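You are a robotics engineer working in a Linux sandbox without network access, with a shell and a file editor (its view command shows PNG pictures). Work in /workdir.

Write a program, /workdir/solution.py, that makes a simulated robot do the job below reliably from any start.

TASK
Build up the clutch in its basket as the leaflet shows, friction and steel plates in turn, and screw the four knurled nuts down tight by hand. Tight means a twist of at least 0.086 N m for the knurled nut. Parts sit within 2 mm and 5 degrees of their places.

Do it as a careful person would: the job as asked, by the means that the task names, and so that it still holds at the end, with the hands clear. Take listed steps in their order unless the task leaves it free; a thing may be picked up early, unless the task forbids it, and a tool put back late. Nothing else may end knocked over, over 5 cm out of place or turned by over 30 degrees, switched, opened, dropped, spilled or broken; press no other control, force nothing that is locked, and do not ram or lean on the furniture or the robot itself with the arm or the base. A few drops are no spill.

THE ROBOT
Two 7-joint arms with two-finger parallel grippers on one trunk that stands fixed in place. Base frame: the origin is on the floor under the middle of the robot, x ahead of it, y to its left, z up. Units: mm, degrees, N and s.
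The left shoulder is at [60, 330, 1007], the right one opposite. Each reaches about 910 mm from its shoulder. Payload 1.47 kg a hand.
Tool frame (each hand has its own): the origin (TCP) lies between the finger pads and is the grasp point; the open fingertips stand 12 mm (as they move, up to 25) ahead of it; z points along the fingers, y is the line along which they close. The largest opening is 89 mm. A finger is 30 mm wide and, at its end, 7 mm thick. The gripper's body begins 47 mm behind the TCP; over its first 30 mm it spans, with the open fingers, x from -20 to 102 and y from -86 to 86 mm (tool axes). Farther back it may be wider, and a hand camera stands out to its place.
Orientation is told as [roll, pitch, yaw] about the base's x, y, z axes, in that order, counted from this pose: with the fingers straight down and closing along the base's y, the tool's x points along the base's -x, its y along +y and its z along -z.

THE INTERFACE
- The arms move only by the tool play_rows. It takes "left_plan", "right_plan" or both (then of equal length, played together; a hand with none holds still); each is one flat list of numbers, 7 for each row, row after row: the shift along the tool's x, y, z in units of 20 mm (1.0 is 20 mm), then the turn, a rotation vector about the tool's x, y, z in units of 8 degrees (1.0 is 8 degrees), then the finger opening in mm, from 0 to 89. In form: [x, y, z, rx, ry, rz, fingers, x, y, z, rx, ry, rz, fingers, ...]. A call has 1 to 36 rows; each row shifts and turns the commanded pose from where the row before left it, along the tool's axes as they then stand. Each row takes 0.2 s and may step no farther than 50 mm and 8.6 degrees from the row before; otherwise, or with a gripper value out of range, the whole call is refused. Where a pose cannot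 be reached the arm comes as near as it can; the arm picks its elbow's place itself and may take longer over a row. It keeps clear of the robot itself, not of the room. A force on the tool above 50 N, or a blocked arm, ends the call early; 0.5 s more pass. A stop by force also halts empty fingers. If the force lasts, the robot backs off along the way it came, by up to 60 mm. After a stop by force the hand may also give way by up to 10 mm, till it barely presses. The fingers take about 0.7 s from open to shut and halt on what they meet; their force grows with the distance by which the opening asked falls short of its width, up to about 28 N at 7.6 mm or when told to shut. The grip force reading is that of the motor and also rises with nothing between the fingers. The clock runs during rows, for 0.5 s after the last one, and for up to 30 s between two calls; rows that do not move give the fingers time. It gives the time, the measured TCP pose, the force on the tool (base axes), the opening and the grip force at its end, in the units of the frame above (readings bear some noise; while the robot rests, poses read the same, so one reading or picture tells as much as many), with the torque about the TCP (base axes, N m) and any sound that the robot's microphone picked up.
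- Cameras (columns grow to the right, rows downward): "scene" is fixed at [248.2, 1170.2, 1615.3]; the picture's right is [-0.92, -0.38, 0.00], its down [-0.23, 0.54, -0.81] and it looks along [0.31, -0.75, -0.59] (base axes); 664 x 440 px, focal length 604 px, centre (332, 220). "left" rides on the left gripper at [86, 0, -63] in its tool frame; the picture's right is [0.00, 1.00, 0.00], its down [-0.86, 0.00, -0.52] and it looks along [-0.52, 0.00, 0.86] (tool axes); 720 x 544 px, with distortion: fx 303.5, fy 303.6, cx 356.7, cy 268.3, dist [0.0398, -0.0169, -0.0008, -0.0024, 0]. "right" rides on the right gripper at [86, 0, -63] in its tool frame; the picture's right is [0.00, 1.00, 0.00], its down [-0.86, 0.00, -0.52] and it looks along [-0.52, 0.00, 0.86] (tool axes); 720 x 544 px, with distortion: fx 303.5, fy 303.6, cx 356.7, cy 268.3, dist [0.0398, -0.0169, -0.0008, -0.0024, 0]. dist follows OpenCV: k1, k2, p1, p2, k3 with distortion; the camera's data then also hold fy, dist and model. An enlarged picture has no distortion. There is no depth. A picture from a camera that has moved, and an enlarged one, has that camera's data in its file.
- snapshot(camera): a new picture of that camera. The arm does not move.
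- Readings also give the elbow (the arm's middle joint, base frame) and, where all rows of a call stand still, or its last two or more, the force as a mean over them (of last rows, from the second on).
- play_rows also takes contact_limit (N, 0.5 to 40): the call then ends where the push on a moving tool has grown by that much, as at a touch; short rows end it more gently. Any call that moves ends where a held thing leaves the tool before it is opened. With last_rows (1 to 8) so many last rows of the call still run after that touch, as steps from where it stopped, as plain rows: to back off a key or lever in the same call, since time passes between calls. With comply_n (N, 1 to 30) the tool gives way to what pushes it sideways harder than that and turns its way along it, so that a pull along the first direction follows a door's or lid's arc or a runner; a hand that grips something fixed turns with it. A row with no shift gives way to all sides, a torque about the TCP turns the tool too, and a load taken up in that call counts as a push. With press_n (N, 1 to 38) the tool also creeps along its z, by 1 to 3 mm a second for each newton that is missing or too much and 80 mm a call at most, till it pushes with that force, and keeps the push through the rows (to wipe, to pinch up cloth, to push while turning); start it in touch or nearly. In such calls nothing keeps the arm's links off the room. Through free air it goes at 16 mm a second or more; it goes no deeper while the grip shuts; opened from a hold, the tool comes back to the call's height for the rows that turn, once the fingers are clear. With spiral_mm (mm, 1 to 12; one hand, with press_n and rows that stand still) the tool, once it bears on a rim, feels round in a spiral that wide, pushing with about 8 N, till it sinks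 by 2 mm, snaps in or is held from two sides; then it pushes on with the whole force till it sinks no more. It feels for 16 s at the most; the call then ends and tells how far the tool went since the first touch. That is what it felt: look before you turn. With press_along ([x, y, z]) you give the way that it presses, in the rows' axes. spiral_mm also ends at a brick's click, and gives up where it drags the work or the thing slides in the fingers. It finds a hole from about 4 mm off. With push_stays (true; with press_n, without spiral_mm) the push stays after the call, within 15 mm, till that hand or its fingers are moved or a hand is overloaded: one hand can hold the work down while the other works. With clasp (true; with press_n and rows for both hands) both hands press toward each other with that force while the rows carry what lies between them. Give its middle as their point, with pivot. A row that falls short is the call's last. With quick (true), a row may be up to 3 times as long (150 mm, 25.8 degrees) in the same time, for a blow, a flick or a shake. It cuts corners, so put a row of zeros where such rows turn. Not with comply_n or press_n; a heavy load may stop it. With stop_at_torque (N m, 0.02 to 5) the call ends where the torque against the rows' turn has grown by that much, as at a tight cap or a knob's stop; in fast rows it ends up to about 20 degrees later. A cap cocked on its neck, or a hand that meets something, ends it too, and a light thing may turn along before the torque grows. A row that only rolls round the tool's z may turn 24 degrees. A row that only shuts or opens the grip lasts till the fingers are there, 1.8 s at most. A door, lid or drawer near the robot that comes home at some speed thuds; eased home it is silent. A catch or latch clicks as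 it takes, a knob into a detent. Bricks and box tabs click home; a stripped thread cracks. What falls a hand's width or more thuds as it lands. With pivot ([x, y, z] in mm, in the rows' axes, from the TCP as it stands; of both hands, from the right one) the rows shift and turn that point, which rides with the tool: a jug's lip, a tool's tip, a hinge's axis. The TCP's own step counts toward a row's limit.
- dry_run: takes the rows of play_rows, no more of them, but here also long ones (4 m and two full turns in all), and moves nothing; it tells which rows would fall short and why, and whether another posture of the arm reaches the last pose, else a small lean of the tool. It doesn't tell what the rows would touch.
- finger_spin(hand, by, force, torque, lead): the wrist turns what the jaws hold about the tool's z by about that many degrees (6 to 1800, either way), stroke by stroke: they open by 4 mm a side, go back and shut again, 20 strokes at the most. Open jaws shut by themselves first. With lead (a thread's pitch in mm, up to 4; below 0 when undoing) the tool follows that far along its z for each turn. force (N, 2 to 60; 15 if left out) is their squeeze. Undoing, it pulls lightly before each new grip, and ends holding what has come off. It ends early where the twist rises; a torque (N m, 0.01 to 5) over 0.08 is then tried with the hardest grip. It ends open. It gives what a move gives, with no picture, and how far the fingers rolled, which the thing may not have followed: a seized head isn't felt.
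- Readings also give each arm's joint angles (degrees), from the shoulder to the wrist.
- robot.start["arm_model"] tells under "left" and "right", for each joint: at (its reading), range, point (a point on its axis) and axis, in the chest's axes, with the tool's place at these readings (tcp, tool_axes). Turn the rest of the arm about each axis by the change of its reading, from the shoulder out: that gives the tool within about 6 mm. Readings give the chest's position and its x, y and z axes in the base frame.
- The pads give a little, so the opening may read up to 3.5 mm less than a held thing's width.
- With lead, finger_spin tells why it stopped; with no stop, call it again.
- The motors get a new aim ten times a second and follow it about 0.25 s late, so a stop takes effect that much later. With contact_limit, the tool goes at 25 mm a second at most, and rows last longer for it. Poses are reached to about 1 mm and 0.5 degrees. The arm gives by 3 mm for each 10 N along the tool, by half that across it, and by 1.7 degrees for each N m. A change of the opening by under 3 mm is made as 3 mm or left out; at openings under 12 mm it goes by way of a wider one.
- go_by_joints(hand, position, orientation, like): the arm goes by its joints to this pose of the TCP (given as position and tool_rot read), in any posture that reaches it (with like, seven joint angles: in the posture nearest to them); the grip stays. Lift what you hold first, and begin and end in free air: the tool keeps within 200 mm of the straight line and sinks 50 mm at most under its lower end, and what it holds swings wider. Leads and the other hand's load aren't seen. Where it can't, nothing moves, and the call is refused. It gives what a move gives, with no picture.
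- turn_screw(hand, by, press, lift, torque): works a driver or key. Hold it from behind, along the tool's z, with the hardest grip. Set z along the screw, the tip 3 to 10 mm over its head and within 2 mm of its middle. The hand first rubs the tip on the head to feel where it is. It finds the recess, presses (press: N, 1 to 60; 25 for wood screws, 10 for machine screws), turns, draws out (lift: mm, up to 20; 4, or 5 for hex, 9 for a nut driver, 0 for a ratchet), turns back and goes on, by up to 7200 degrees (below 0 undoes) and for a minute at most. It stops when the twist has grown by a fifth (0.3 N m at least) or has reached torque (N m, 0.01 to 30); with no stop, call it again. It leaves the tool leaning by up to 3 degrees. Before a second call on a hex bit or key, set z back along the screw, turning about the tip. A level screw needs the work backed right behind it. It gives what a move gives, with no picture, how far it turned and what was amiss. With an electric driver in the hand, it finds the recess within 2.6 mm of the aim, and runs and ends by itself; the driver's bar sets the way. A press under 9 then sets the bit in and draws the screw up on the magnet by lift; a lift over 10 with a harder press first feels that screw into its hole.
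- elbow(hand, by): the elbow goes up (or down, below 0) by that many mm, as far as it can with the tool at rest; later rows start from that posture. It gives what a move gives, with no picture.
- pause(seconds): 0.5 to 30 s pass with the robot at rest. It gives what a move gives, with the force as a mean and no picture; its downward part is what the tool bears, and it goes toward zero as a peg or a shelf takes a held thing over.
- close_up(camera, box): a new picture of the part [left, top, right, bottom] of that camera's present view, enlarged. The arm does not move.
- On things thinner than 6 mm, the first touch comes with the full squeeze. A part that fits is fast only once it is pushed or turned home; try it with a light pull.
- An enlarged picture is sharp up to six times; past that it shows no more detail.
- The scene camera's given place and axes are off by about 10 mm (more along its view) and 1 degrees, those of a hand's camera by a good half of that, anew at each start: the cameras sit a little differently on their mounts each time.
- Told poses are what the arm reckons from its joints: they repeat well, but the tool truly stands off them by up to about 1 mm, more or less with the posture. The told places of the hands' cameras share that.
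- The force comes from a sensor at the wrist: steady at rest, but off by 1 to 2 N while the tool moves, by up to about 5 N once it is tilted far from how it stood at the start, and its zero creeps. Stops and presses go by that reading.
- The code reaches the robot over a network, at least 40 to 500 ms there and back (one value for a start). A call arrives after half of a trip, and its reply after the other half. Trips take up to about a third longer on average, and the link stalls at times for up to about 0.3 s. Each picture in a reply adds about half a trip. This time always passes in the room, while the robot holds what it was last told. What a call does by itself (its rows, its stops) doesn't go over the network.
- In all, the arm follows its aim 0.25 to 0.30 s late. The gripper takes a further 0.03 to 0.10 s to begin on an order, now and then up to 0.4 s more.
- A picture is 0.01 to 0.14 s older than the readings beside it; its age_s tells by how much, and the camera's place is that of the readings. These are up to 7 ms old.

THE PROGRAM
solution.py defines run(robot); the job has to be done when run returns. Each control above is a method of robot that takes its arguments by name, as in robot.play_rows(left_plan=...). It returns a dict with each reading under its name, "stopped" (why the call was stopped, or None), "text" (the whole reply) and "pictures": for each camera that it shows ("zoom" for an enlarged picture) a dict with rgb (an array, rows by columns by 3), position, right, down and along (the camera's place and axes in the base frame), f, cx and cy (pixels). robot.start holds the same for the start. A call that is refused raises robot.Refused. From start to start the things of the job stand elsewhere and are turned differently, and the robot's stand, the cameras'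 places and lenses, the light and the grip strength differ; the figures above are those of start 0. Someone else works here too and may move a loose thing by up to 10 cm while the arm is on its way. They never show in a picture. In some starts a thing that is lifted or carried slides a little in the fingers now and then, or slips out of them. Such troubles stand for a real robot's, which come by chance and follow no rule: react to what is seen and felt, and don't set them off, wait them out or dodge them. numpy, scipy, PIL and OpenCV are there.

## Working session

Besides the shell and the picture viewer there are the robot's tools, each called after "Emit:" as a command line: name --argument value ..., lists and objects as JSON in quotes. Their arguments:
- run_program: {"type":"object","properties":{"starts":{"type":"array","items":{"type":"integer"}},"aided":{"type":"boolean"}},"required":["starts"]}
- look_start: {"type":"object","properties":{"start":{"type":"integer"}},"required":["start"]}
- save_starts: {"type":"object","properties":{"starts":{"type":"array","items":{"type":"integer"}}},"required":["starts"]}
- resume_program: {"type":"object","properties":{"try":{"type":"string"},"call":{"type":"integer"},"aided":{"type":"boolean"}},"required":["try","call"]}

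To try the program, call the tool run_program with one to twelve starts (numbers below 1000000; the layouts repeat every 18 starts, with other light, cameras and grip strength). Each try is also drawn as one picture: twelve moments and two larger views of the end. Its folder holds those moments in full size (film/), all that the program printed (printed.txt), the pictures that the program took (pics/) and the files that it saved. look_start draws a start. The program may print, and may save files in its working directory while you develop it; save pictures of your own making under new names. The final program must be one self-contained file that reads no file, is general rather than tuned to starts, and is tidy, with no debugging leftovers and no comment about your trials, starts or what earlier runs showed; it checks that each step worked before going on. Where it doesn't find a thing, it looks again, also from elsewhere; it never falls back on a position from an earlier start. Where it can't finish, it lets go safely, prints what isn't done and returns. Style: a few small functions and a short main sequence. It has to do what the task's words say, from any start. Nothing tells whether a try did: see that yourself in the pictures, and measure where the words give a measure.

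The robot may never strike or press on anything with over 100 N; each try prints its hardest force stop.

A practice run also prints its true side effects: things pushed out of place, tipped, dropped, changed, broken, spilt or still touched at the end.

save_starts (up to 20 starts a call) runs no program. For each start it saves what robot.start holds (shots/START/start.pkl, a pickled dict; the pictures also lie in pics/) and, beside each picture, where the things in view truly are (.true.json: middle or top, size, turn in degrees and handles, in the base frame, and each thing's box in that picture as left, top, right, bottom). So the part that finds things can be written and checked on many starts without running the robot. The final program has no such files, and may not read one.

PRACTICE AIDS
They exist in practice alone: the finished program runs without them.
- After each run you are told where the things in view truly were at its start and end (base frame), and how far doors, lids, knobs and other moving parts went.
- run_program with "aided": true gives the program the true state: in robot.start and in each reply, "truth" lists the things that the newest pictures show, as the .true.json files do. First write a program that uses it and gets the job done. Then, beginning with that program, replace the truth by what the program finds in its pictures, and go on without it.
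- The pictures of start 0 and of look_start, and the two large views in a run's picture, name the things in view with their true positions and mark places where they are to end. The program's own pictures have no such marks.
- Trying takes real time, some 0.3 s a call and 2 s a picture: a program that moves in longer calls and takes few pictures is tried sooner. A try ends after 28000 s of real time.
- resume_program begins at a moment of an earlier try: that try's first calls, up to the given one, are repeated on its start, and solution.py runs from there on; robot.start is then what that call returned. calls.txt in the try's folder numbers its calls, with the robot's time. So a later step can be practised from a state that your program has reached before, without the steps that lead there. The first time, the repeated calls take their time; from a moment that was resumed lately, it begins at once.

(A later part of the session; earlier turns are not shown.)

```bash
cd /workdir; cat src/c_arm.py
```

```text
# ---------------------------------------------------------------- an arm

CAMERA = shift(86, 0, -63) @ shift(ry=-31.2) @ shift(rz=90)   # in the tool's frame


def tip(opening):
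    """How far the fingertips, which swing on an arc, stand ahead of the TCP."""
    return np.sqrt(54.7 ** 2 - (opening / 2 - 9) ** 2) - 30.3


TIP = tip(16)


def lowest_tip(tool, opening=16):
    return tool[2, 3] + tip(opening) * tool[2, 2] - 15 * abs(tool[2, 0]) - (opening / 2 + 7) * abs(tool[2, 1])


def straight(start, end, step=40.):
    """Poses on the way from start to end, one for each row."""
    way = between(start, end)
    rows = int(np.ceil(max(1, norm(way[:3]) / step, norm(way[3:]) / 8)))
    return [start @ shift(*way * i / rows) for i in range(1, rows + 1)]


class Arm:
    def __init__(self, robot, side):
        self.robot, self.side, self.reading = robot, side, robot.start
        self.sign = 1 if side == 'left' else -1
        self.shoulder = np.add(robot.start['chest position'], (60, 330 * self.sign, 0))
        self.aim, self.opening, self.mount = self.pose, 89., np.eye(4)

    def read(self, name):
        return np.array(self.reading[f'{self.side}_{name}'])

    @property
    def pose(self):
        pose = shift(*self.read('position'))
        pose[:3, :3] = Rotation.from_euler('xyz', self.read('tool_rot'), degrees=True).as_matrix() * [-1, 1, -1]
        return pose

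    def bearing(self, pose):
        """The heading from the shoulder to a pose."""
        x, y = pose[:2, 3] - self.shoulder[:2]
        return np.degrees(np.arctan2(y, x))

    def reaches(self, tool):
        """Whether the wrist, 247 mm behind the TCP and 76 mm off its axis, can get there."""
        axis = tool[:3, 2]
        wrist = tool[:3, 3] - 247 * axis - self.shoulder
        aside = wrist - (wrist @ axis) * axis
        return norm(wrist - 76 * aside / norm(aside)) < 640 and abs(yaw_of(tool)) < 115

    def within_reach(self, tool):
        """The pose, leaning away from the shoulder by as much more as it takes to reach it."""
        tips = shift(*(tool @ shift(z=TIP))[:3, 3], rz=self.bearing(tool))
        leaning = [tips @ shift(ry=-more) @ inv(tips) @ tool for more in np.arange(0, 20, .5)]
        return next(filter(self.reaches, leaning), tool)

    def play(self, steps, **options):
        """Run (pose, opening) rows.  Tells whether they were stopped on the way."""
        for first in range(0, len(steps), 36):
            plan, aims = [], [self.aim]
            for pose, self.opening in steps[first:first + 36]:
                row = between(aims[-1], pose)
                row = np.r_[row[:3].round(1), row[3:].round(2)]
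                plan += [*(row / [20, 20, 20, 8, 8, 8]).tolist(), float(self.opening)]
                aims.append(aims[-1] @ shift(*row))
            self.reading, self.aim = self.robot.play_rows(**{f'{self.side}_plan': plan}, **options), aims[-1]
            if 'press_n' in options:
                self.aim = self.pose
            if self.reading['stopped'] or 'out of reach' in self.reading['text']:
                here = self.pose
                passed = [a @ shift(*between(a, b) * t) for a, b in zip(aims, aims[1:]) for t in np.linspace(0, 1, 11)]
                nearest = min(passed, key=lambda pose: norm(between(pose, here)))
                self.aim = nearest if norm(between(nearest, here)) < 3 else here
                return True
        return False

    def rows(self, *poses, opening=None, step=40., rest=2):
        way = [self.aim]
        for pose in poses:
            way += straight(way[-1], pose, step)
        return [(pose, self.opening if opening is None else opening) for pose in way[1:] + way[-1:] * rest]

    def go(self, *poses, rest=2, **how):
        """Move through free air.  After a longer rest, the aim is drawn toward where the arm really is."""
        if self.play(self.rows(*map(self.within_reach, poses), rest=rest, **how)):
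            raise Trouble(f'the {self.side} arm was stopped on its way')
        if rest > 2:
            self.aim = self.aim @ shift(*.6 * between(self.aim, self.pose))

    def travel(self, pose, floor, **how):
        """Go up to the floor's height if the fingers are lower, across, and then down to the pose."""
        start, end = (raised(p, max(0, floor - lowest_tip(p))) for p in (self.aim, pose))
        self.go(*[p for p, q in ((start, self.aim), (end, pose)) if p[2, 3] > q[2, 3] + .5], pose, **how)

    def settle(self, pose, within=.5):
        """Go to the pose and take out what the arm stands off it."""
        for _ in range(4):
            if norm((self.pose - self.within_reach(pose))[:3, 3] * (1, 1, .5)) > within:
                self.go(pose, rest=3)

    def lower(self, depth, limit=4.):
        """Go down gently until something is felt.  Tells how far short of the depth it stopped."""
        goal = raised(self.aim, -depth)
        self.play(self.rows(goal, step=5.), contact_limit=limit)
        return self.pose[2, 3] - goal[2, 3]

    def jaws(self, opening):
        self.play(self.rows(opening=opening, rest=3))
        return self.read('gripper_width')

    def look(self, point, size):
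        """An enlarged picture round the point, size mm high there."""
        camera = self.pose @ CAMERA @ self.mount
        q = (inv(camera) @ np.r_[point[:3], 1])[:3]
        half = min(152 * size / q[2], 270) * np.array([1.32, 1])
        centre = np.clip((357, 268) + 303.5 * q[:2] / q[2], half, (720, 544) - half)
        box = np.r_[centre - half, centre + half].tolist()
        return View(self.robot.close_up(camera=self.side, box=box)['pictures']['zoom'], self.mount)

    def unfold(self):
        """Turn the hand until its camera is on the far side, and stand by."""
        self.go(hand_pose((520, 320 * self.sign, 1050), -95 * self.sign, 0), rest=0)
        self.stand_by()

    def stand_by(self):
        self.travel(hand_pose((520, 370 * self.sign, 1000), 0, 0), 900, rest=0)
```

```bash
cd /workdir; cat src/d_job.py
```

```text
# ---------------------------------------------------------------- finding the parts

PLATES = (FRICTION, STEEL, FRICTION, STEEL, FRICTION, STEEL, FRICTION)
LOOSE = (HUB, FRICTION, STEEL, PRESSURE, SPRING, NUT, LIFTER)
EYE, CARRY, CLEAR = 235, 112, 66    # above the bench: the camera for a look, a load, and all loose things
STATIONS = (('right', 690, -170), ('left', 690, 430), ('left', 690, 130))


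class Work:
    """The arms and what is known of the bench."""

    def __init__(self, robot):
        self.left, self.right = Arm(robot, 'left'), Arm(robot, 'right')
        self.bench = 740.      # a first guess at its height; measured along with the cameras
        self.loose = {}        # for each kind of part, where such parts were last seen
        self.basket = self.hub = None
        self.handover = None   # a vacated place on the rack that both arms reach, and the heading for it
        self.busy = None       # the arm that is over the bench
        self.taken = None      # the part that it holds, where it took it and the tool's pose there

    def use(self, arm):
        """Send the other arm out of the way."""
        if self.busy not in (None, arm):
            self.busy.stand_by()
        self.busy = arm
        return arm

    def look_down(self, arm, point, size, heading=0., lean=15., height=EYE, opening=None):
        """A picture from straight above the point."""
        tool = hand_pose((*point[:2], self.bench + height), heading, lean) @ shift(*-CAMERA[:3, 3])
        self.use(arm).travel(tool, self.bench + CARRY, opening=opening, rest=3)
        return arm.look(point, size)

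    def overview(self, station):
        side, x, y = station
        middle = shift(x, y, self.bench)
        return self.look_down(getattr(self, side), middle[:3, 3], 420, height=340, opening=89), middle


def calibrate(work, station, part):
    """Find how the hand's camera sits, from views of one plate.  Tells the plate's height."""
    arm = getattr(work, station[0])
    for _ in range(3):
        view, middle = work.overview(station)
        plates = spot(view, part, raised(middle, part.rest), 200)
        if not plates:
            station = station[0], station[1] - 40, station[2] + 60 * arm.sign
            continue
        plate = min(plates, key=lambda pose: norm(pose[:3, 3] - arm.shoulder))
        views, poses = [], []
        for heading, lean, height, aside in ((0, 15, 200, 0), (-45, 15, 90, 0), (-45, 0, 130, -30), (0, 0, 90, 0),
                                             (45, 0, 130, 30), (45, 18, 90, 0), (0, 18, 90, -30)):
            arm.go(hand_pose(plate[:3, 3] + (0, aside, height), heading, lean), rest=3)
            view = arm.look(plate[:3, 3], 170)
            for pose in spot(view, part, plate, 30)[:1]:
                views.append(view)
                poses.append(pose)
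        if len(views) >= 6:
            mount, plate, score = find_mount(views, poses, part)
            if score > .7:
                arm.mount = mount
                return plate[2, 3]
    raise Trouble(f'the {arm.side} camera could not be set up on a {part.name}')


def survey(work):
    """Look over the whole bench and note where the parts lie."""
    seen = {part: [] for part in (BASKET, *LOOSE)}
    for station in STATIONS:
        view, middle = work.overview(station)
        for part, poses in seen.items():
            for pose in spot(view, part, raised(middle, part.rest), 220, LEVEL if part.period else RESTING, .5):
                if all(apart(pose, other) > 12 for other in poses):
                    poses.append(pose)
    if work.basket is None:
        if not seen[BASKET]:
            return
        work.basket = seen[BASKET][0]
    work.loose = {part: [pose for pose in seen[part] if apart(pose, work.basket) > 50] for part in LOOSE}
    work.loose[STEEL] = [pose for pose in work.loose[STEEL] if all(apart(pose, hub) > 12 for hub in seen[HUB])]
    small = work.loose[SPRING] + work.loose[NUT]
    work.loose[LIFTER] = [pose for pose in work.loose[LIFTER] if sum(12 < apart(pose, p) < 70 for p in small) > 3]


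def frame_size(part):
    return 170 if part.radius > 20 else 60


def find(work, part):
    """A loose part's pose, seen just now from above, with the view and the arm that took it."""
    for _ in range(3):
        places = work.loose.get(part, [])
        places.sort(key=lambda pose: (apart(pose, work.basket) > 50, norm(pose[:3, 3] - work.left.shoulder)))
        while places:
            guess = places.pop(0)
            near = work.left.reaches(hand_pose(guess[:3, 3], work.left.bearing(guess), 8, TIP))
            arm = work.left if near or guess[1, 3] > 0 else work.right
            view = work.look_down(arm, guess[:3, 3], frame_size(part), opening=min(44, part.width + 8))
            poses = spot(view, part, guess, 15, LEVEL if part.period else RESTING)
            if poses:
                return poses[0], view, arm
        survey(work)
    raise Trouble(f'no {part.name} was found')


# ---------------------------------------------------------------- taking and carrying
# A grasp is the tool's pose in the frame of the part that it holds.  The ring plates are held
# from within by spreading the fingers, so that they stay level when let go; all else is pinched.

def free_opening(part):
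    return part.width + (-6 if part in PLATES else 6)


def turned_to(heading, part, pose, grasp):
    """The part at this pose or a like one, turned so that the tool is headed as nearly as can be that way."""
    turn = wrap(heading - yaw_of(pose @ grasp))
    return pose @ shift(rz=part.period * round(turn / part.period) if part.period else turn)


def ring_grips(work, arm, part, pose, view):
    """Tool poses with the fingers inside a plate's ring, where the bench below is clear, the best first."""
    clutter = cv2.GaussianBlur(view.clutter(pose, 45), (0, 0), 2)
    prints = np.array([(x, side * (part.width / 2 + y), 0)
                       for x in (-20, -16, -8, 0, 8, 16, 20) for y in (-4, 0, 4) for side in (1, -1)])
    options = []
    for heading in range(-60, 61, 3):
        turn = heading - yaw_of(pose)
        askew = abs(wrap(turn, part.period)) * (part is STEEL)    # to its teeth, and so later to the studs
        if askew > 9:
            continue
        x, y, _ = np.round(prints @ shift(rz=turn)[:3, :3].T).astype(int).T + 45
        for lean in range(10 if arm is work.left else 4, 25):
            depth = 2 + 15 * np.tan(np.radians(lean))
            tool = pose @ hand_pose(part.middle[:3] / 2, turn, lean, tip(part.width) - depth)
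            tool = raised(tool, max(0, work.bench - lowest_tip(tool, part.width - 11)))
            options.append((100 * clutter[y, x].mean() + lean + askew + abs(heading) / 20, tool))
    return [tool for _, tool in sorted(options, key=lambda option: option[0])]


def grips(work, arm, part, pose, view, grasp, heading):
    """The tool poses from which the part may be taken, the best first, and the opening for them."""
    if part in PLATES:
        return ring_grips(work, arm, part, pose, view), part.width - 11
    if arm is work.right:
        return [hand_pose(pose[:3, 3] + (0, 0, 13), 0, lean, TIP) for lean in (8, 12, 16)], 40
    opening = {HUB: 75, PRESSURE: 36}.get(part, part.width + 9)
    return [turned_to(arm.bearing(pose) if part.period else heading, part, pose, grasp) @ grasp], opening


def descend(work, arm, tool, opening=None):
    """Go over all loose things to the tool's pose, feeling the way down.  Tells whether it got there."""
    clear = CARRY if apart(tool, work.basket) < 100 else CLEAR
    height = max(36, work.bench + clear - lowest_tip(tool, opening or 16))
    arm.travel(raised(tool, height), work.bench + CARRY, opening=opening, rest=3)
    arm.settle(raised(tool, height), 1)
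    if arm.lower(height - 3) > 2:
        return False
    arm.go(tool, step=3., rest=0)
    return True


def take(work, part, grasp=None, heading=0.):
    """Bring a part of this kind into the left hand, by way of the right one if need be.  Tells the grasp."""
    pose, view, arm = find(work, part)
    tools, opening = grips(work, arm, part, pose, view, grasp, heading)
    tool = next(filter(arm.reaches, tools), None)
    work.loose[part].append(pose)
    if tool is None:
        raise Trouble(f'the {part.name} lies out of reach')
    if not descend(work, arm, tool, opening):
        raise Trouble(f'the fingers met something above the {part.name}')
    work.taken = part, pose, tool
    if part in PLATES:
        arm.jaws(part.width + 8)
    elif abs(arm.jaws(0) - part.width) > 4:
        raise Trouble(f'the fingers did not close on the {part.name}')
    work.loose[part].pop()
    held = inv(pose) @ arm.pose
    arm.go(raised(arm.aim, 20), step=8., rest=0)
    arm.go(raised(arm.aim, work.bench + CARRY - 20 - pose[2, 3]), step=25., rest=0)
    if arm is work.right:
        hand_over(work, part, held)
        return take(work, part, grasp, heading)
    if part is STEEL and work.handover is None:
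        work.handover = shift(*pose[:3, 3]), yaw_of(tool)
    return held


def in_hand(arm, part, grasp):
    """The grasp as the camera sees it now."""
    guess = arm.pose @ inv(grasp)
    if part in PLATES or abs(arm.read('gripper_width') - part.width) < 4:
        view = arm.look(guess @ part.middle, 150 if part.period else 50)
        spread = FREE if part.period else (.1, 2, 3, .5, 1, .01)
        starts = [guess] + (likely_poses(view, part, guess, 12)[:1] if part.period else [])
        fits = [fit(view, part, raised(start, up), spread) for start in starts for up in (0, 2, -2)]
        pose, score = max(fits, key=lambda result: result[1])
        if score > .35:
            aside = between(arm.pose, pose)[1]    # fingers let a thing go midway between them
            return inv(pose) @ arm.pose @ shift(y=aside)
    raise Trouble(f'the {part.name} is no longer held as it was taken')


def carry(work, arm, part, grasp, goal, height):
    """Hold the part that high over its goal, wherever it now sits in the fingers.  Tells the grasp."""
    arm.travel(raised(goal @ grasp, work.bench + CARRY - goal[2, 3]), 0, step=30.)
    seen = in_hand(arm, part, grasp)
    for _ in range(3):
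        grasp = seen
        arm.settle(raised(goal @ grasp, height), .8 if part in PLATES else .5)
        seen = in_hand(arm, part, grasp)
        slid = between(inv(grasp), inv(seen))
        if norm(slid[:3]) < 1.5 and norm(slid[3:]) < 3:
            return grasp
    raise Trouble(f'the {part.name} keeps sliding in the fingers')


def let_go(work, opening):
    """Free what is held and draw the fingers up, with a feel for anything that comes along."""
    arm = work.busy
    arm.jaws(opening)
    work.taken = None
    if arm.play(arm.rows(raised(arm.aim, 12), step=4., rest=0), contact_limit=8):
        raise Trouble('the fingers caught on something')


def hand_over(work, part, grasp):
    """Lay what the right hand holds on the vacated place of the rack, for the left hand."""
    if work.handover is None:
        raise Trouble(f'there is no place to hand the {part.name} over')
    arm, (place, heading) = work.right, work.handover
    goal = place @ shift(rz=wrap(heading - yaw_of(grasp)))
    carry(work, arm, part, grasp, goal, 20)
    arm.lower(20, 3)
    let_go(work, free_opening(part))
    work.loose[part].append(goal)


def put_back(work):
    """Lay down whatever the hand may still hold at the place where it was taken."""
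    if work.taken:
        (part, pose, tool), arm = work.taken, work.busy
        if part in PLATES or arm.read('gripper_width') > 4:
            descend(work, arm, tool)
        work.loose[part].append(pose)
        let_go(work, free_opening(part))


# ---------------------------------------------------------------- building up the clutch

def stud_tops(work):
    """Crosswise, a far one first."""
    tops = [work.hub @ shift(rz=angle) @ shift(25, 0, STUD_TOP) for angle in (45, 135, 225, 315)]
    far = int(np.argmax([norm(top[:3, 3] - work.left.shoulder) for top in tops]))
    return [shift(*tops[(far + k) % 4][:3, 3]) for k in (0, 2, 1, 3)]


def look_in(work, part, guess, spread, heading=None):
    """The part's pose in the clutch, from above; None if it is seen from no side."""
    heading = work.left.bearing(guess) if heading is None else heading
    for turn in (0, 25, -25):
        view = work.look_down(work.left, (guess @ part.middle)[:3], frame_size(part) - 20, heading + turn)
        poses = spot(view, part, guess, 5, spread, .35)
        if poses:
            return poses[0]
    if part in (FRICTION, STEEL_RIM) and view.has_colour(part, guess):
        return raised(guess, 5)    # it is there, but lies askew
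    return None


def install(work, part, seat, put, play):
    """Put a part in until it is seen to lie at its seat's height, within the play.  Tells its pose."""
    def seen():
        model = STEEL_RIM if part is STEEL else part
        pose = look_in(work, model, seat, FREE if model.period else LEVEL)
        return pose, pose is not None and abs(pose[2, 3] - seat[2, 3]) < play and tilt_of(pose) < 2.5

    for _ in range(4):
        try:
            put(work, part, seat)
        except Trouble as trouble:
            print(f'Trying again: {trouble}.')
            put_back(work)
        pose, seated = seen()
        for twist in (2, 5, 12, 20):
            if pose is not None and not seated and part in PLATES:
                rub_down(work, seat, twist)
                pose, seated = seen()
        if seated:
            return pose
        if pose is not None:
            if part in PLATES and pose[2, 3] < work.hub[2, 3] + SPLINES + 4:
                break
            work.loose[part].append(pose)
    raise Trouble(f'the {part.name} could not be seated')


def put_hub(work, part, seat):
    arm = work.left
    grasp = take(work, part, hand_pose((0, 0, 46), 45, 12, 7))
    carry(work, arm, part, grasp, turned_to(arm.bearing(seat), part, seat, grasp), RIM + 5)
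    arm.lower(RIM + 8, 6)
    let_go(work, 66)


def put_plate(work, part, seat):
    """Lower a plate into the basket's mouth, in line with the slots or splines, and let it sink in."""
    arm = work.left
    grasp = take(work, part)
    carry(work, arm, part, grasp, turned_to(0, part, seat, grasp), work.hub[2, 3] + RIM + 12 - seat[2, 3])
    arm.lower(lowest_tip(arm.aim, free_opening(part)) - work.hub[2, 3] - SPLINES - 1.5)
    let_go(work, free_opening(part))


def rub_down(work, seat, twist):
    """Press on a plate that hangs, with a fingertip on each side of the hub, and rub it round until it drops."""
    arm = work.left
    tool = hand_pose(work.hub[:3, 3] + (2, 0, RIM + 12), yaw_of(work.basket), 9, tip(83))
    arm.travel(tool, work.bench + CARRY, opening=83, step=15., rest=3)
    arm.lower(lowest_tip(arm.aim, 83) - seat[2, 3])
    turns = np.arange(24) * np.pi / 4
    ring = [shift(1.5 * np.cos(a), 1.5 * np.sin(a)) @ arm.aim @ shift(rz=twist * np.sin(a / 3)) for a in turns]
    arm.play([(pose, 83) for pose in [arm.aim] * 4 + ring + [arm.aim] * 2], press_n=6)
    let_go(work, 83)


def put_lifter(work, part, seat):
    """The pads hold it near their front edge, so that their backings pass behind the studs."""
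    arm = work.left
    heading = arm.bearing(seat) + wrap(yaw_of(work.hub) + 45 - arm.bearing(seat), 90)
    grasp = take(work, part, hand_pose((0, 0, 21), 0, 8, TIP) @ shift(-10.5), heading)
    carry(work, arm, part, grasp, turned_to(heading, part, seat, grasp), 40)
    arm.lower(42)
    let_go(work, 21)


def put_pressure_plate(work, part, seat):
    arm, height = work.left, work.hub[2, 3] + STUD_TOP + 5 - seat[2, 3]
    grasp = take(work, part, hand_pose((0, 0, 13), 45, 8, TIP) @ shift(-11))
    carry(work, arm, part, grasp, turned_to(arm.bearing(seat), part, seat, grasp), height)
    arm.lower(height + 2)
    let_go(work, 29)


def put_spring(work, part, seat):
    arm, heading = work.left, work.left.bearing(seat)
    grasp = take(work, part, hand_pose((0, 0, 15), 0, 16, TIP), heading)
    carry(work, arm, part, grasp, turned_to(heading, part, seat, grasp), work.hub[2, 3] + STUD_TOP + 5 - seat[2, 3])
    arm.lower(lowest_tip(arm.aim) - work.hub[2, 3] - KNOB - 2.5, 3)
    let_go(work, 21)


def find_stud(work, top, heading=None):
    pose = look_in(work, STUD, top, RESTING, heading)
    if pose is None:
        raise Trouble('a stud is not where it should be')
    return shift(*pose[:3, 3])


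def fit_hub(work):
    basket = look_in(work, BASKET, work.basket, LEVEL, -45)
    if basket is None:
        raise Trouble('the basket is not where it was seen')
    work.basket = basket
    hub = install(work, HUB, basket, put_hub, 3)
    work.hub = shift(*hub[:3, 3], rz=yaw_of(hub))


def fit_plate(work, part, height):
    seat = shift(*work.hub[:3, 3], rz=yaw_of(work.basket if part is FRICTION else work.hub))
    install(work, part, raised(seat, height), put_plate, 1.6)


def fit_lifter(work):
    install(work, LIFTER, raised(work.hub, 6), put_lifter, 7)


def fit_pressure_plate(work):
    install(work, PRESSURE, raised(work.hub, 22.5), put_pressure_plate, 2)


def fit_spring(work, top):
    install(work, SPRING, raised(find_stud(work, top), 27.5 - STUD_TOP), put_spring, 7)


# ---------------------------------------------------------------- the nuts

PITCH, THREAD = 1., 5.     # mm a turn, and how far a nut goes down its stud
TIGHT = .086               # N m


class Wrench:
    """The left hand at one stud.  It turns about the upright through a point between its fingertips."""

    def __init__(self, arm, top):
        self.arm, self.point, self.lowest = arm, None, None
        for self.lean in range(4, 25, 2):
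            for self.sweep in (119, 102, 85):
                self.headings = arm.bearing(top) + np.arange(self.sweep / 2, -self.sweep / 2 - 1, -8.5)
                if all(arm.reaches(hand_pose(raised(top, 12)[:3, 3], h, self.lean, TIP)) for h in self.headings):
                    return
        raise Trouble('a stud is out of reach')

    def next_stroke(self):
        """The poses of a clockwise stroke that follows the thread down."""
        heights = np.maximum(self.point[2] + (self.headings - self.headings[0]) * PITCH / 360, self.lowest)
        self.point[2] = heights[-1]
        return [hand_pose((*self.point[:2], z), h, self.lean, TIP) for h, z in zip(self.headings, heights)]

    def play(self, steps):
        if self.arm.play(steps):
            raise Trouble('the hand was stopped while turning a nut')

    def new_grip(self, stroke):
        return [(pose, 22) for pose in [self.arm.aim] * 2 + stroke[-2::-1]] + [(stroke[0], 0)] * 3

    def spin(self, held=False):
        stroke = self.next_stroke()
        self.play(([] if held else self.new_grip(stroke)) + [(pose, 0) for pose in stroke[1:] + stroke[-1:]])

    def torque(self):
        lever = (self.arm.read('position') - self.point) / 1000
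        return (self.arm.read('moment') + np.cross(lever, self.arm.read('force')))[2]

    def twist(self):
        """A stroke in short steps.  Tells the greatest torque in it, over that with the fingers open."""
        stroke, felt = self.next_stroke(), []
        self.play(self.new_grip(stroke))
        for first in range(1, len(stroke), 2):
            self.play([(pose, 0) for pose in stroke[first:first + 2]])
            felt.append(self.torque())
        self.arm.jaws(22)
        return max(felt) - self.torque()

    def tighten(self, turns, wanted):
        """Turn until so many strokes have met the twist of a tight nut.  Tells whether any has."""
        tight = 0
        for _ in range(int(turns * 360 / self.sweep)):
            tight += self.twist() > TIGHT
            if tight == wanted:
                break
        return tight > 0


def start_nut(work, wrench, top):
    """Set a nut on the stud and give it its first stroke."""
    arm, heading = work.left, wrench.headings[0]
    grasp = take(work, NUT, hand_pose((0, 0, 6.5), 0, wrench.lean, TIP), heading)
    carry(work, arm, NUT, grasp, turned_to(heading, NUT, top, grasp), 4)
    if arm.lower(11, 3) < 1:
        raise Trouble('the nut did not meet its stud')
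    wrench.point = (arm.aim @ shift(z=TIP))[:3, 3]
    wrench.lowest = wrench.point[2] - THREAD - .5
    wrench.spin(held=True)
    work.taken, wrench.point[:2] = None, top[:2, 3]


def fit_nut(work, top):
    wrench = Wrench(work.left, top)
    top = find_stud(work, top)
    for _ in range(4):
        try:
            start_nut(work, wrench, top)
            break
        except Trouble as trouble:
            print(f'Trying again: {trouble}.')
            put_back(work)
    else:
        raise Trouble('a nut could not be started')
    for _ in range(int((THREAD / PITCH - .8) * 360 / wrench.sweep)):
        wrench.spin()
    wrench.tighten(3, 3)
    let_go(work, 22)


def retighten(work, top):
    arm, wrench = work.left, Wrench(work.left, top)
    nut = look_in(work, NUT, raised(top, -7.5), RESTING)
    if nut is None:
        raise Trouble('a nut is not on its stud')
    wrench.point = nut[:3, 3] + (0, 0, 6.5)
    wrench.lowest = wrench.point[2]
    above = hand_pose(wrench.point + (0, 0, 18), wrench.headings[-1], wrench.lean, TIP)
    arm.travel(above, work.bench + CARRY, opening=22, rest=3)
    arm.settle(above)
    if arm.lower(18) > 3:
        raise Trouble('the fingers met something beside a nut')
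    tight = wrench.tighten(3, 1)
    let_go(work, 22)
    if not tight:
        raise Trouble('a nut does not come tight')


# ---------------------------------------------------------------- the job

def prepare(work):
    work.right.unfold()
    work.left.unfold()
    work.bench = calibrate(work, STATIONS[1], FRICTION) - RAILS
    calibrate(work, STATIONS[0], STEEL)
    survey(work)


def steps(work):
    """The leaflet's steps in their order, each with its name."""
    yield 'finding the parts', prepare, ()
    yield 'the hub', fit_hub, ()
    height = 4.4
    for number, part in enumerate(PLATES, 1):
        yield f'plate {number} ({part.name})', fit_plate, (part, height)
        height += part.edges[:, 2].max()
    yield 'the lifter', fit_lifter, ()
    yield 'the pressure plate', fit_pressure_plate, ()
    for name, step in (('spring', fit_spring), ('nut', fit_nut), ('final tightening', retighten)):
        for number, top in enumerate(stud_tops(work), 1):
            yield f'{name} {number}', step, (top,)


def run(robot):
    work = Work(robot)
    for name, step, arguments in steps(work):
        try:
            step(work, *arguments)
        except Trouble as trouble:
            print(f'Not done: {name} and all after it, because {trouble}.')
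            put_back(work)
            break
    work.busy.stand_by()
```

```bash
cd /workdir; cat dev/build.py dev/debug.py dev/x1.py dev/sh2.py dev/off2.py; ls runs | tail -30
```

```text
import sys,base64,argparse,pickle
p=argparse.ArgumentParser(); p.add_argument('--stop'); p.add_argument('--resume'); p.add_argument('--truth',action='store_true'); p.add_argument('--clean',action='store_true'); p.add_argument('--extra'); a=p.parse_args()
s=''.join(open(f'/workdir/src/{n}.py').read() for n in ('a_geo','b_see','c_arm','d_job'))
if not a.clean:
    r=base64.b64encode(open(a.resume,'rb').read()) if a.resume else None
    if r: print('resume at call',pickle.load(open(a.resume,'rb'))['calls'])
    s+=f'\n\nSTOP={a.stop!r}; TRUTH={a.truth}; RESUME={r!r}\n'+open('/workdir/dev/debug.py').read()
    if a.extra: s+=open(a.extra).read()
compile(s,'solution.py','exec'); open('/workdir/solution.py','w').write(s)


# ======================= development instrumentation =======================
import pickle, time, traceback, base64
np.set_printoptions(precision=2, suppress=True, linewidth=200)
LOG = open('log.txt', 'w'); STATE = dict(n=0, clock=0, calls=0, t0=time.time(), robot=None, work=None)
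def log(*a): print(f"[{STATE['calls']:4d} {STATE['clock']:6.1f}]", *a, file=LOG, flush=True)
def v6(M):
    return np.r_[M[:3, 3], yaw_of(M), tilt_of(M) if M[2, 2] > 0 else 180 - tilt_of(M)]
class Spy:
    def __init__(s, r): s._r = r; s.start = r.start; s.Refused = r.Refused
    def __getattr__(s, k):
        f = getattr(s._r, k)
        def g(**kw):
            r = f(**kw); STATE['calls'] += 1; STATE['clock'] = r.get('clock', STATE['clock'])
            if r.get('stopped'): log('   STOP', str(r['stopped'])[:150])
            t = r.get('text', '')
            for line in t.split('\n'):
                if any(w in line.lower() for w in ('sound', 'heard', 'short', 'thud', 'click', 'crack')): log('   TEXT', line[:200])
            return r
        return g
_look = Arm.look
def look(s, point, size):
    v = _look(s, point, size); STATE['n'] += 1; v.n = STATE['n']
    cv2.imwrite(f'v{v.n:03d}.jpg', v.rgb[:, :, ::-1], [cv2.IMWRITE_JPEG_QUALITY, 95])
    pickle.dump(dict(told=v.told, pose=v.pose, focal=v.focal, centre=v.centre, tool=s.pose, width=s.read('gripper_width')), open(f'v{v.n:03d}.pkl', 'wb'))
    STATE['view'] = v
    return v
Arm.look = look
def draw(v, part, poses):
    im = v.rgb[:, :, ::-1].copy()
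    for p in poses:
        p = p if part.period else p @ v.facing(p)
        for u in v.pixels(placed(part.edges, p)[:, :3]): cv2.circle(im, tuple(np.clip(u * 16, -1e5, 1e5).astype(int).tolist()), 12, (0, 0, 255), -1, cv2.LINE_AA, 4)
    cv2.imwrite(f'd{v.n:03d}.jpg', im)
_fit = fit
def fit(view, part, guess, spread):
    p, s = _fit(view, part, guess, spread); STATE.setdefault('scores', []).append(round(float(s), 2)); return p, s
_spot = spot
def spot(view, part, guess, reach, *a, **k):
    STATE['scores'] = []; r = _spot(view, part, guess, reach, *a, **k)
    if reach < 100: draw(view, part, r); log(f'  spot v{view.n}', part.name, [v6(p) for p in r[:2]], 'off', between(guess, r[0])[:3] if r else '', sorted(STATE['scores'])[::-1][:3])
    else: log(f'  spot v{view.n}', part.name, [p[:3, 3].round().astype(int).tolist() for p in r])
    return r
TRUE = {'hub': 'clutch hub', 'lifter': 'clutch lifter', 'spring': 'clutch spring', 'nut': 'knurled nut'}
def truth(arm, part, pose):
    if 'truth' not in STATE['robot'].start or not TRUTH: return ''
    t = [t for t in STATE['robot'].snapshot(camera=arm.side).get('truth', []) if t['name'] == TRUE.get(part.name, part.name)]
    if not t: return 'truth none'
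    t = min(t, key=lambda t: norm(np.array(t['centre']) - pose[:3, 3]))
    return f"truth {t['centre']} yaw {t['yaw']} tilt {t['tilt']}"
_in_hand = in_hand
def in_hand(arm, part, grasp):
    STATE['scores'] = []
    try:
        g = _in_hand(arm, part, grasp)
    except Trouble:
        log('  in_hand FAILED', STATE['n'], STATE['scores'], 'w', arm.read('gripper_width'), truth(arm, part, arm.pose)); raise
    p = arm.pose @ inv(g); q = arm.pose @ inv(grasp); draw(STATE['view'], part, [p])
    d = np.r_[(inv(arm.pose) @ p)[:3, 3] - (inv(arm.pose) @ q)[:3, 3], tilt_of(inv(q) @ p), wrap(yaw_of(inv(q) @ p), part.period) if part.period else 0]
    log(f"  in_hand v{STATE['n']}", part.name, v6(p), 'moved(tool)', d, STATE['scores'], 'w', arm.read('gripper_width'), truth(arm, part, p))
    return g
def wrap_method(name):
    f = getattr(Arm, name)
    def g(s, *a, **k):
        r = f(s, *a, **k)
        log('  ', s.side[0], name, [round(float(x), 1) for x in a if np.ndim(x) == 0], '->', None if r is None else np.round(r, 1), v6(s.pose), 'err', s.pose[:3, 3] - s.aim[:3, 3], 'F', s.read('force'), 'w', s.read('gripper_width'), s.read('grip_force'))
        return r
    setattr(Arm, name, g)
for _n in ('lower', 'jaws', 'settle'): wrap_method(_n)
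def wrap_function(name, show):
    f = globals()[name]
    def g(*a, **k):
        r = f(*a, **k); log('  ', name, *show(r, *a)); return r
    globals()[name] = g
wrap_function('find_mount', lambda r, *a: (between(np.eye(4), r[0]), v6(r[1]), round(r[2], 2)))
def nut_truth(arm):
    if 'truth' not in STATE['robot'].start or not TRUTH: return ''
    p = (arm.pose @ shift(z=TIP))[:2, 3]
    return [(t['centre'], t['yaw']) for t in STATE['robot'].snapshot(camera='left').get('truth', []) if t['name'] == 'knurled nut' and norm(np.array(t['centre'][:2]) - p) < 10]
_twist = Wrench.twist
def twist(s):
    r = _twist(s); log('   twist', round(float(r), 3), s.point, 'grip', STATE.get('gf'), nut_truth(s.arm)); return r
Wrench.twist = twist
_spin = Wrench.spin
def spin(s, held=False):
    _spin(s, held); a = s.arm; STATE['gf'] = a.read('grip_force')
    log('   spin', *((s.lean, s.sweep) if held else ()), s.point, round(float(s.torque()), 3), 'F', a.read('force'), 'w', a.read('gripper_width'), 'err', a.pose[:3, 3] - a.aim[:3, 3])
Wrench.spin = spin
def restore(work):
    d = pickle.loads(base64.b64decode(RESUME)); STATE['calls'] = d['calls']
    for k, v in d['work'].items(): setattr(work, k, v)
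    work.loose = {p: d['loose'].get(p.name, []) for p in LOOSE}
    for a in (work.left, work.right):
        for k, v in d[a.side].items(): setattr(a, k, v)
        if norm(between(a.aim, a.pose)) > 3: a.aim = a.pose; a.opening = float(a.read('gripper_width'))
    work.busy = getattr(work, d['busy'])
    return d
_steps = steps
def steps(work):
    STATE['work'] = work; skip = RESUME is not None
    if skip: d = restore(work)
    for item in _steps(work):
        if skip and item[0] != d['name']: continue
        skip = False
        log('==', item[0], f"real {time.time() - STATE['t0']:.0f}")
        if work.busy:
            pickle.dump(dict(name=item[0], calls=STATE['calls'], work={k: v for k, v in vars(work).items() if k not in ('left', 'right', 'loose', 'busy')}, loose={p.name: v for p, v in work.loose.items()}, busy=work.busy.side,
                         **{a.side: dict(aim=a.aim, opening=a.opening, mount=a.mount) for a in (work.left, work.right)}), open('state_' + item[0].split(' (')[0].replace(' ', '_') + '.pkl', 'wb'))
        if item[0] == STOP: print('stopped before', STOP); return
        yield item
_Trouble_init = Trouble.__init__
def _ti(s, *a): _Trouble_init(s, *a); log('!! TROUBLE', *a)
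Trouble.__init__ = _ti
_run = run
def run(robot):
    STATE['robot'] = robot = Spy(robot)
    if RESUME is not None: robot.start = {**robot.start, 'chest position': [0, 0, 1007]}
    try: _run(robot)
    except Exception: log(traceback.format_exc()); print(traceback.format_exc()[-400:])
    log('end', f"real {time.time() - STATE['t0']:.0f}")
_install = install
def install(work, part, seat, *a):
    p = _install(work, part, seat, *a)
    if TRUTH:
        t = [t for t in STATE['robot'].snapshot(camera='left').get('truth', []) if norm(np.array(t['centre'][:2]) - seat[:2, 3]) < 10 and t['name'] == TRUE.get(part.name, part.name)]
        log('  TRUTH', [(t['name'][:10], t['centre'], t['tilt']) for t in t][-1:])
    return p
import sys,cv2,numpy as np,os,pickle
cols=int(sys.argv[1]); ims=[]
for n in sys.argv[2:]:
    if not n.startswith('dev'): n='runs/'+n
    if os.path.exists(f'{n}.png'): a=cv2.imread(f'{n}.png')
    elif os.path.exists(f'{n}.jpg'): a=cv2.imread(f'{n}.jpg')
    elif n.endswith(('.png','.jpg')): a=cv2.imread(n)
    else:
        r=pickle.load(open(f'{n}.pkl','rb')); p=r['pictures']; a=(p.get('zoom') or list(p.values())[0])['rgb'][:,:,::-1]
    im=np.zeros((546,720,3),np.uint8); a=a[:546,:720]; im[:a.shape[0],:a.shape[1]]=a
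    cv2.putText(im,n[5:],(5,20),0,.7,(0,0,255),2); ims.append(im)
while len(ims)%cols: ims.append(ims[0]*0)
im=np.vstack([np.hstack(ims[i:i+cols]) for i in range(0,len(ims),cols)])
if im.shape[1]>1700: im=cv2.resize(im,None,fx=1700/im.shape[1],fy=1700/im.shape[1],interpolation=cv2.INTER_AREA)
cv2.imwrite('dev/show.png',im)
import pickle,re,glob,time
exec(open('/workdir/src/a_geo.py').read()+open('/workdir/src/b_see.py').read()+open('/workdir/src/c_arm.py').read()+open('/workdir/src/d_job.py').read())
np.set_printoptions(precision=2,suppress=True,linewidth=200)
def view(run,n):
    d=pickle.load(open(f'/workdir/runs/{run}/v{n:03d}.pkl','rb')); P=d['pose']
    v=View(dict(position=P[:3,3],right=P[:3,0],down=P[:3,1],along=P[:3,2],f=d['focal'],cx=d['centre'][0],cy=d['centre'][1],rgb=cv2.imread(f'/workdir/runs/{run}/v{n:03d}.jpg')[:,:,::-1]),np.eye(4))
    v.tool=d['tool']; v.width=d['width']; v.told=d['told']; return v
def v6(M): return np.r_[M[:3,3],yaw_of(M),tilt_of(M)]
def draw(v,part,poses,im=None,col=(0,0,255)):
    im=v.rgb[:,:,::-1].copy() if im is None else im
    for p in poses:
        for u in v.pixels(placed(part.edges,p)[:,:3]): cv2.circle(im,tuple(np.clip(u*16,-1e5,1e5).astype(int).tolist()),12,col,-1,cv2.LINE_AA,4)
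    return im
def sheet(ims,cols):
    ims=[cv2.copyMakeBorder(i[:546,:720],0,546-min(546,i.shape[0]),0,720-min(720,i.shape[1]),0) for i in ims]
    while len(ims)%cols: ims.append(ims[0]*0)
    im=np.vstack([np.hstack(ims[i:i+cols]) for i in range(0,len(ims),cols)])
    if im.shape[1]>1700: im=cv2.resize(im,None,fx=1700/im.shape[1],fy=1700/im.shape[1],interpolation=cv2.INTER_AREA)
    cv2.imwrite('/workdir/dev/show.png',im)
024_start1
024_start16
024_start2
024_start3
024_start4
024_start8
025_start16
025_start2
025_start4
025_start8
026_start8
027_start10
027_start11
027_start5
027_start6
027_start7
027_start9
028_start5
029_start12
029_start13
029_start14
029_start15
029_start17
029_start18
029_start19
029_start20
029_start21
029_start22
029_start26
029_start27
```

```bash
cd /workdir; ls runs/029_start13 | grep -v '^[vd][0-9]' | head -50; for s in 13 22 26 27 14; do echo "=== $s"; grep -n -B4 -A6 'TROUBLE' runs/029_start$s/log.txt | cut -c1-260 | head -70; done
```

```text
calls.txt
film
film.png
log.txt
pics
printed.txt
solution.py
state_nut_1.pkl
state_plate_1.pkl
state_plate_2.pkl
state_plate_3.pkl
state_plate_4.pkl
state_plate_5.pkl
state_plate_6.pkl
state_plate_7.pkl
state_spring_1.pkl
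state_spring_2.pkl
state_spring_3.pkl
state_spring_4.pkl
state_the_hub.pkl
state_the_lifter.pkl
state_the_pressure_plate.pkl
=== 13
47-[  49   93.6]    l settle [1.0] -> None [615.2 226.  828.  -23.8  12.1] err [ 0.16 -0.01 -0.09] F [-0.1  0.   0.4] w 74.3 0.1
48-[  50   96.1]    l lower [33.0] -> 0.2 [615.6 226.6 795.3 -23.8  12.1] err [0.54 0.56 0.24] F [-0.1  0.2 -0.1] w 74.3 0.0
49-[  52   98.8]    l jaws [0.0] -> 55.9 [615.  226.4 792.5 -23.8  12.1] err [0.18 0.36 0.25] F [0.4 0.  0.5] w 55.9 27.2
50-[  54  101.8]    STOP stopped in row 4 (left hand): the held thing left the tool; the commanded pose is now the measured one
51:[  54  101.8] !! TROUBLE the left arm was stopped on its way
52-[  55  103.5]    l jaws [62.0] -> 62.1 [614.9 227.1 904.  -23.8  12.1] err [ 0.02  1.09 -0.93] F [0.3 0.2 0.4] w 62.1 0.1
53-[  58  107.0]   spot v22 hub [] off  [0.15, 0.14]
54-[  60  109.6]   spot v23 hub [] off  [0.16, 0.15]
55-[  62  112.8]   spot v24 hub [] off  [0.16, 0.16]
56-[  64  115.5]   spot v25 hub [array([617.06, 225.89, 739.39,  20.85,   0.01]), array([617.06, 225.89, 739.39,  20.85,   0.01])] off [ 1.    0.09 -0.03] [0.86, 0.86]
57-[  65  118.5]    l settle [1.0] -> None [615.3 226.8 828.5 -24.1  12. ] err [-0.16  0.12  0.11] F [0.1 0.3 0.2] w 75.2 0.1
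--
234-[ 382  571.0]   spot v86 spring [array([637.78,  89.78, 758.08,   0.  ,   0.  ])] off [-1.02  0.68 -0.  ] [0.7, 0.21]
235-[ 383  573.4]    l settle [1.0] -> None [631.3  90.9 834.2 -11.5  15.8] err [ 0.06 -0.07  0.25] F [0.6 0.  0.6] w 23.7 0.0
236-[ 384  576.0]    l lower [34.1] -> -0.1 [631.5  91.4 799.8 -11.6  15.8] err [ 0.23  0.43 -0.06] F [0.4 0.  0.3] w 23.7 0.1
237-[ 386  578.6]    l jaws [0.0] -> 0.0 [631.6  91.4 796.3 -11.4  16.1] err [ 0.4   0.31 -0.21] F [ 0.6 -0.4  0.3] w 0.0 22.8
238:[ 386  578.6] !! TROUBLE the fingers did not close on the spring
239-[ 387  580.1]    l jaws [20.5] -> 20.0 [631.5  91.4 796.3 -11.4  16.1] err [ 0.3   0.31 -0.21] F [ 0.1 -0.4  0.4] w 20.0 0.0
240-[ 390  584.2]   spot v87 spring [] off  [0.5, 0.12]
241-[ 392  586.6]   spot v88 spring [] off  [0.48, 0.16]
242-[ 394  589.6]   spot v89 spring [] off  [0.47, 0.24]
243-[ 396  592.5]   spot v90 spring [] off  [0.0]
244-[ 398  594.3]   spot v91 spring [] off  [0.0]
=== 22
230-[ 378  631.5]   spot v84 spring [array([641.81,  77.75, 757.92,   0.  ,   0.  ])] off [-1.14 -0.8  -0.  ] [0.66, 0.26]
231-[ 379  634.2]    l settle [1.0] -> None [635.   79.2 833.4 -11.6  16. ] err [-0.07  0.04 -0.03] F [-1.2 -0.4  0.1] w 23.5 0.1
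232-[ 380  636.9]    l lower [34.1] -> -0.4 [635.2  78.9 798.9 -11.6  16. ] err [ 0.13 -0.26 -0.4 ] F [-0.6 -0.4  0. ] w 23.5 0.0
233-[ 382  639.6]    l jaws [0.0] -> 0.0 [635.3  79.2 796.1 -11.6  16. ] err [ 0.1   0.06 -0.22] F [-0.5 -0.3 -0.1] w 0.0 22.4
234:[ 382  639.6] !! TROUBLE the fingers did not close on the spring
235-[ 383  641.2]    l jaws [20.5] -> 20.0 [635.3  79.2 796.2 -11.6  16.1] err [ 0.1   0.06 -0.12] F [-0.7  0.  -0.1] w 20.0 0.1
236-[ 386  645.5]   spot v85 spring [] off  [0.51, 0.17]
237-[ 388  648.2]   spot v86 spring [] off  [0.52, 0.13]
238-[ 390  651.5]   spot v87 spring [] off  [0.51, 0.51]
239-[ 392  654.7]   spot v88 spring [] off  [0.0]
240-[ 394  656.8]   spot v89 spring [] off  [0.0]
--
372-[ 498  869.2]   spot v124 pressure plate []
373-[ 498  869.2]   spot v124 spring [[780, 147, 758], [782, 187, 758], [822, 147, 758], [823, 189, 758], [811, 184, 758]]
374-[ 498  869.2]   spot v124 nut [[555, 36, 758], [554, 76, 758], [597, 117, 758], [553, 116, 758]]
375-[ 498  869.2]   spot v124 lifter [[788, 192, 742], [786, 149, 742], [742, 97, 742], [738, 222, 742], [830, 192, 742], [827, 96, 742], [832, 147, 742]]
376:[ 498  869.2] !! TROUBLE no nut was found
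377-[ 500  876.8]   spot v125 nut [array([552.8 , 114.78, 757.92,   0.  ,   0.  ]), array([553.08, 115.58, 757.92,   0.  ,   0.  ])] off [-0.31 -1.46 -0.  ] [0.58, 0.54]
378-[ 501  879.9]    l settle [1.0] -> None [545.9 111.  833.5  28.2  18.1] err [-0.11 -0.09 -0.06] F [-1.  0.  0.] w 23.5 0.1
379-[ 502  883.0]    l lower [43.0] -> 0.3 [545.8 111.3 790.8  28.2  18.1] err [-0.24  0.19  0.25] F [-1.2  0.   0.5] w 23.5 0.2
380-[ 504  885.8]    l jaws [0.0] -> 16.1 [545.8 111.2 787.6  28.2  18.1] err [-0.34  0.04 -0.04] F [-1.2 -0.3  0.2] w 16.1 28.5
381-[ 509  891.8]   in_hand v126 nut [801.8  142.9  852.35   0.     0.16] moved(tool) [-0.08 -0.15  0.15  0.16  0.  ] [0.62, 0.35, 0.62] w 16.1 truth [802.0, 143.0, 859.0] yaw -179.0 tilt 0
382-[ 510  894.5]    l settle [0.5] -> None [795.6 138.8 867.7  28.2  18.1] err [0.1  0.04 0.03] F [-0.9 -0.1 -0.1] w 16.1 28.0
--
494-[ 617 1199.7]   spot v146 pressure plate []
495-[ 617 1199.7]   spot v146 spring [[780, 147, 758], [780, 188, 758], [822, 189, 758], [810, 184, 758]]
496-[ 617 1199.7]   spot v146 nut [[554, 76, 758], [555, 36, 758], [597, 117, 758]]
497-[ 617 1199.7]   spot v146 lifter [[818, 146, 742], [788, 192, 742], [785, 149, 742], [742, 222, 742], [737, 205, 742]]
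498:[ 617 1199.7] !! TROUBLE no nut was found
499-[ 619 1207.5]   spot v147 nut [] off  [0.59, 0.49]
500-[ 621 1209.6]   spot v148 nut [] off  [0.69, 0.51]
501-[ 623 1212.2]   spot v149 nut [] off  [0.49, 0.44]
502-[ 626 1217.8]   spot v150 basket []
503-[ 626 1217.8]   spot v150 hub []
504-[ 626 1217.8]   spot v150 friction plate []
--
637-[ 746 1551.9]   spot v171 pressure plate []
638-[ 746 1551.9]   spot v171 spring [[779, 148, 758], [822, 188, 758], [810, 183, 758]]
639-[ 746 1551.9]   spot v171 nut [[554, 76, 758], [597, 117, 758]]
640-[ 746 1551.9]   spot v171 lifter [[778, 186, 742], [785, 148, 742], [827, 191, 742], [742, 222, 742], [827, 96, 742], [736, 205, 742]]
641:[ 746 1551.9] !! TROUBLE no nut was found
642-[ 748 1559.6]   spot v172 nut [] off  [0.5, 0.45]
643-[ 750 1562.0]   spot v173 nut [] off  [0.59, 0.45]
644-[ 753 1567.5]   spot v174 basket []
645-[ 753 1567.5]   spot v174 hub []
646-[ 753 1567.5]   spot v174 friction plate []
647-[ 753 1567.5]   spot v174 steel plate []
--
716-[ 782 1653.1]   spot v186 pressure plate []
717-[ 782 1653.1]   spot v186 spring [[822, 188, 758], [779, 148, 758], [810, 184, 758]]
718-[ 782 1653.1]   spot v186 nut [[554, 76, 758], [597, 117, 758]]
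719-[ 782 1653.1]   spot v186 lifter [[818, 146, 742], [778, 186, 742], [784, 149, 742], [742, 222, 742]]
720:[ 782 1653.1] !! TROUBLE no nut was found
721-[ 784 1660.8]   spot v187 nut [] off  [0.63, 0.45]
722-[ 786 1663.2]   spot v188 nut [array([596.9 , 115.81, 757.92,   0.  ,   0.  ]), array([597.18, 116.63, 757.92,   0.  ,   0.  ])] off [-0.48 -1.64 -0.  ] [0.58, 0.51]
723-[ 787 1666.2]    l settle [1.0] -> None [590.9 112.  833.5  30.8  15.8] err [-0.07 -0.14  0.03] F [-0.4  0.  -0.4] w 23.5 0.0
724-[ 788 1669.3]    l lower [42.5] -> -0.1 [590.6 112.2 790.8  30.8  15.8] err [-0.39  0.03 -0.15] F [-1.  -0.2 -0.5] w 23.5 0.1
725-[ 790 1672.1]    l jaws [0.0] -> 16.1 [591.6 112.4 787.8  30.8  15.8] err [ 0.45  0.02 -0.1 ] F [-0.8 -0.1 -0.2] w 16.1 27.6
726-[ 795 1677.8]   in_hand v189 nut [802.68 177.2  850.85   0.1    0.39] moved(tool) [-0.16  0.32  0.43  0.38  0.  ] [0.7, 0.35, 0.69] w 16.1 truth [802.0, 142.0, 834.0] yaw 173.0 tilt 0
--
834-[ 897 1978.1]   spot v202 pressure plate []
835-[ 897 1978.1]   spot v202 spring [[779, 148, 758]]
836-[ 897 1978.1]   spot v202 nut [[554, 76, 758]]
837-[ 897 1978.1]   spot v202 lifter [[818, 145, 742], [778, 186, 742], [742, 222, 742], [785, 149, 742], [822, 100, 742]]
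838:[ 897 1978.1] !! TROUBLE no nut was found
839-[ 899 1986.5]   spot v203 nut [] off  [0.68, 0.51]
840-[ 902 1992.2]   spot v204 basket []
841-[ 902 1992.2]   spot v204 hub []
842-[ 902 1992.2]   spot v204 friction plate []
843-[ 902 1992.2]   spot v204 steel plate []
=== 26
289-[ 474  746.9]   spot v96 nut [array([576.71,  76.8 , 757.83,   0.  ,   0.  ]), array([576.32,  76.88, 757.84,  -0.  ,   0.  ])] off [-0.26 -0.18 -0.  ] [0.53, 0.45]
290-[ 475  749.7]    l settle [1.0] -> None [574.7  75.1 831.7  38.6   6. ] err [-0.01 -0.03  0.04] F [ 0.5 -0.1  0.4] w 24.8 0.0
291-[ 476  752.4]    l lower [40.0] -> 0.1 [574.4  75.8 791.8  38.6   6. ] err [-0.27  0.68  0.06] F [0.3 0.  0.3] w 24.8 0.1
292-[ 478  754.9]    l jaws [0.0] -> 0.0 [575.    75.5  789.    39.1    6.21] err [0.23 0.3  0.36] F [0.7 0.2 0.1] w 0.0 23.1
293:[ 478  754.9] !! TROUBLE the fingers did not close on the nut
294-[ 479  756.4]    l jaws [22.0] -> 21.8 [575.    75.5  789.    39.1    6.21] err [0.23 0.3  0.36] F [0.5 0.3 0.2] w 21.8 0.0
295-[ 482  760.5]   spot v97 nut [] off  [0.0]
296-[ 484  762.1]   spot v98 nut [] off  [0.0]
297-[ 486  763.9]   spot v99 nut [array([575.76,  36.73, 757.83,   0.  ,   0.  ])] off [ 1.04  1.39 -0.  ] [0.48, 0.37]
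298-[ 487  766.8]    l settle [1.0] -> None [573.4  35.2 831.5  38.9   6. ] err [-0.16  0.04 -0.01] F [0.3 0.3 0.4] w 24.8 0.1
299-[ 488  769.4]    l lower [40.0] -> 0.1 [573.7  34.4 791.6  38.9   6. ] err [ 0.17 -0.76  0.01] F [ 0.4 -0.1  0.3] w 24.8 0.0
=== 27
331-[ 566  984.8]    l lower [42.5] -> -0.1 [566.6  45.3 790.8  30.7  15.9] err [ 0.36  0.51 -0.09] F [-0.1 -0.1 -0.3] w 24.9 0.0
332-[ 568  987.3]    l jaws [0.0] -> 15.7 [566.4  45.  787.6  31.2  15.9] err [ 0.27 -0.07 -0.18] F [-0.4 -0.1 -0.4] w 15.7 27.9
333-[ 571  991.5]    STOP stopped in row 6 (left hand): the held thing left the tool; the commanded pose is now the measured one
334-[ 571  991.5]    TEXT heard: thud
335:[ 571  991.5] !! TROUBLE the left arm was stopped on its way
336-[ 572  993.0]    l jaws [22.0] -> 22.1 [702.8 120.2 881.4  31.1  16.1] err [-0.04 -0.51 -0.28] F [-0.2  0.1 -0.5] w 22.1 0.0
337-[ 575  996.9]   spot v101 nut [] off  [0.0]
338-[ 577  999.0]   spot v102 nut [array([615.64, 128.17, 757.87,  -0.  ,   0.  ]), array([615.86, 128.41, 757.87,   0.  ,   0.  ])] off [-0.09 -0.57  0.  ] [0.67, 0.49]
339-[ 578 1001.7]    l settle [1.0] -> None [610.  124.  833.3  30.9  16.1] err [ 0.06 -0.27 -0.02] F [-0.3 -0.2 -0.3] w 24.9 0.1
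340-[ 579 1004.5]    l lower [42.5] -> 0.3 [609.6 125.  791.1  30.9  16.1] err [-0.29  0.7   0.35] F [-0.2 -0.2 -0.3] w 24.9 0.1
341-[ 581 1006.9]    l jaws [0.0] -> 15.7 [609.8 124.7 788.1  30.9  16.2] err [-0.08 -0.06  0.3 ] F [-0.3 -0.1 -0.2] w 15.7 28.0
=== 14
164-[ 256  405.2]   spot v60 lifter [array([586.61,  76.49, 742.42,   0.  ,   0.  ]), array([586.61,  76.49, 742.42,   0.  ,   0.  ])] off [-0.12 -0.77 -0.  ] [0.86, 0.84]
165-[ 257  408.4]    l settle [1.0] -> None [576.7  86.1 832.1 -44.9   8.1] err [-0.06 -0.06 -0.04] F [0.4 0.2 0.2] w 24.3 0.1
166-[ 258  411.4]    l lower [43.1] -> -0.1 [576.2  86.2 788.9 -44.9   8.1] err [-0.49  0.03 -0.11] F [0.7 0.2 0.5] w 24.3 0.0
167-[ 260  413.8]    l jaws [0.0] -> 0.0 [577.6  86.1 789.9 -45.4   8.3] err [ 0.69 -0.13  3.81] F [0.2 1.1 4.9] w 0.0 18.6
168:[ 260  413.8] !! TROUBLE the fingers did not close on the lifter
169-[ 261  416.1]    l jaws [22.0] -> 22.1 [577.6  86.1 790.1 -45.4   8.3] err [ 0.69 -0.13  4.01] F [ 0.7  0.3 -0.1] w 22.1 0.1
170-[ 264  420.6]   spot v61 lifter [] off  [0.28, 0.22]
171-[ 266  423.1]   spot v62 lifter [] off  [0.33, 0.2]
172-[ 268  426.1]   spot v63 lifter [array([786.12, 157.32, 781.6 ,  -0.2 ,   0.  ])] off [ 1.82 -0.94  0.11] [0.36, 0.17]
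173-[ 269  426.1]   TRUTH []
174-[ 269  426.1] == the pressure plate real 598
```

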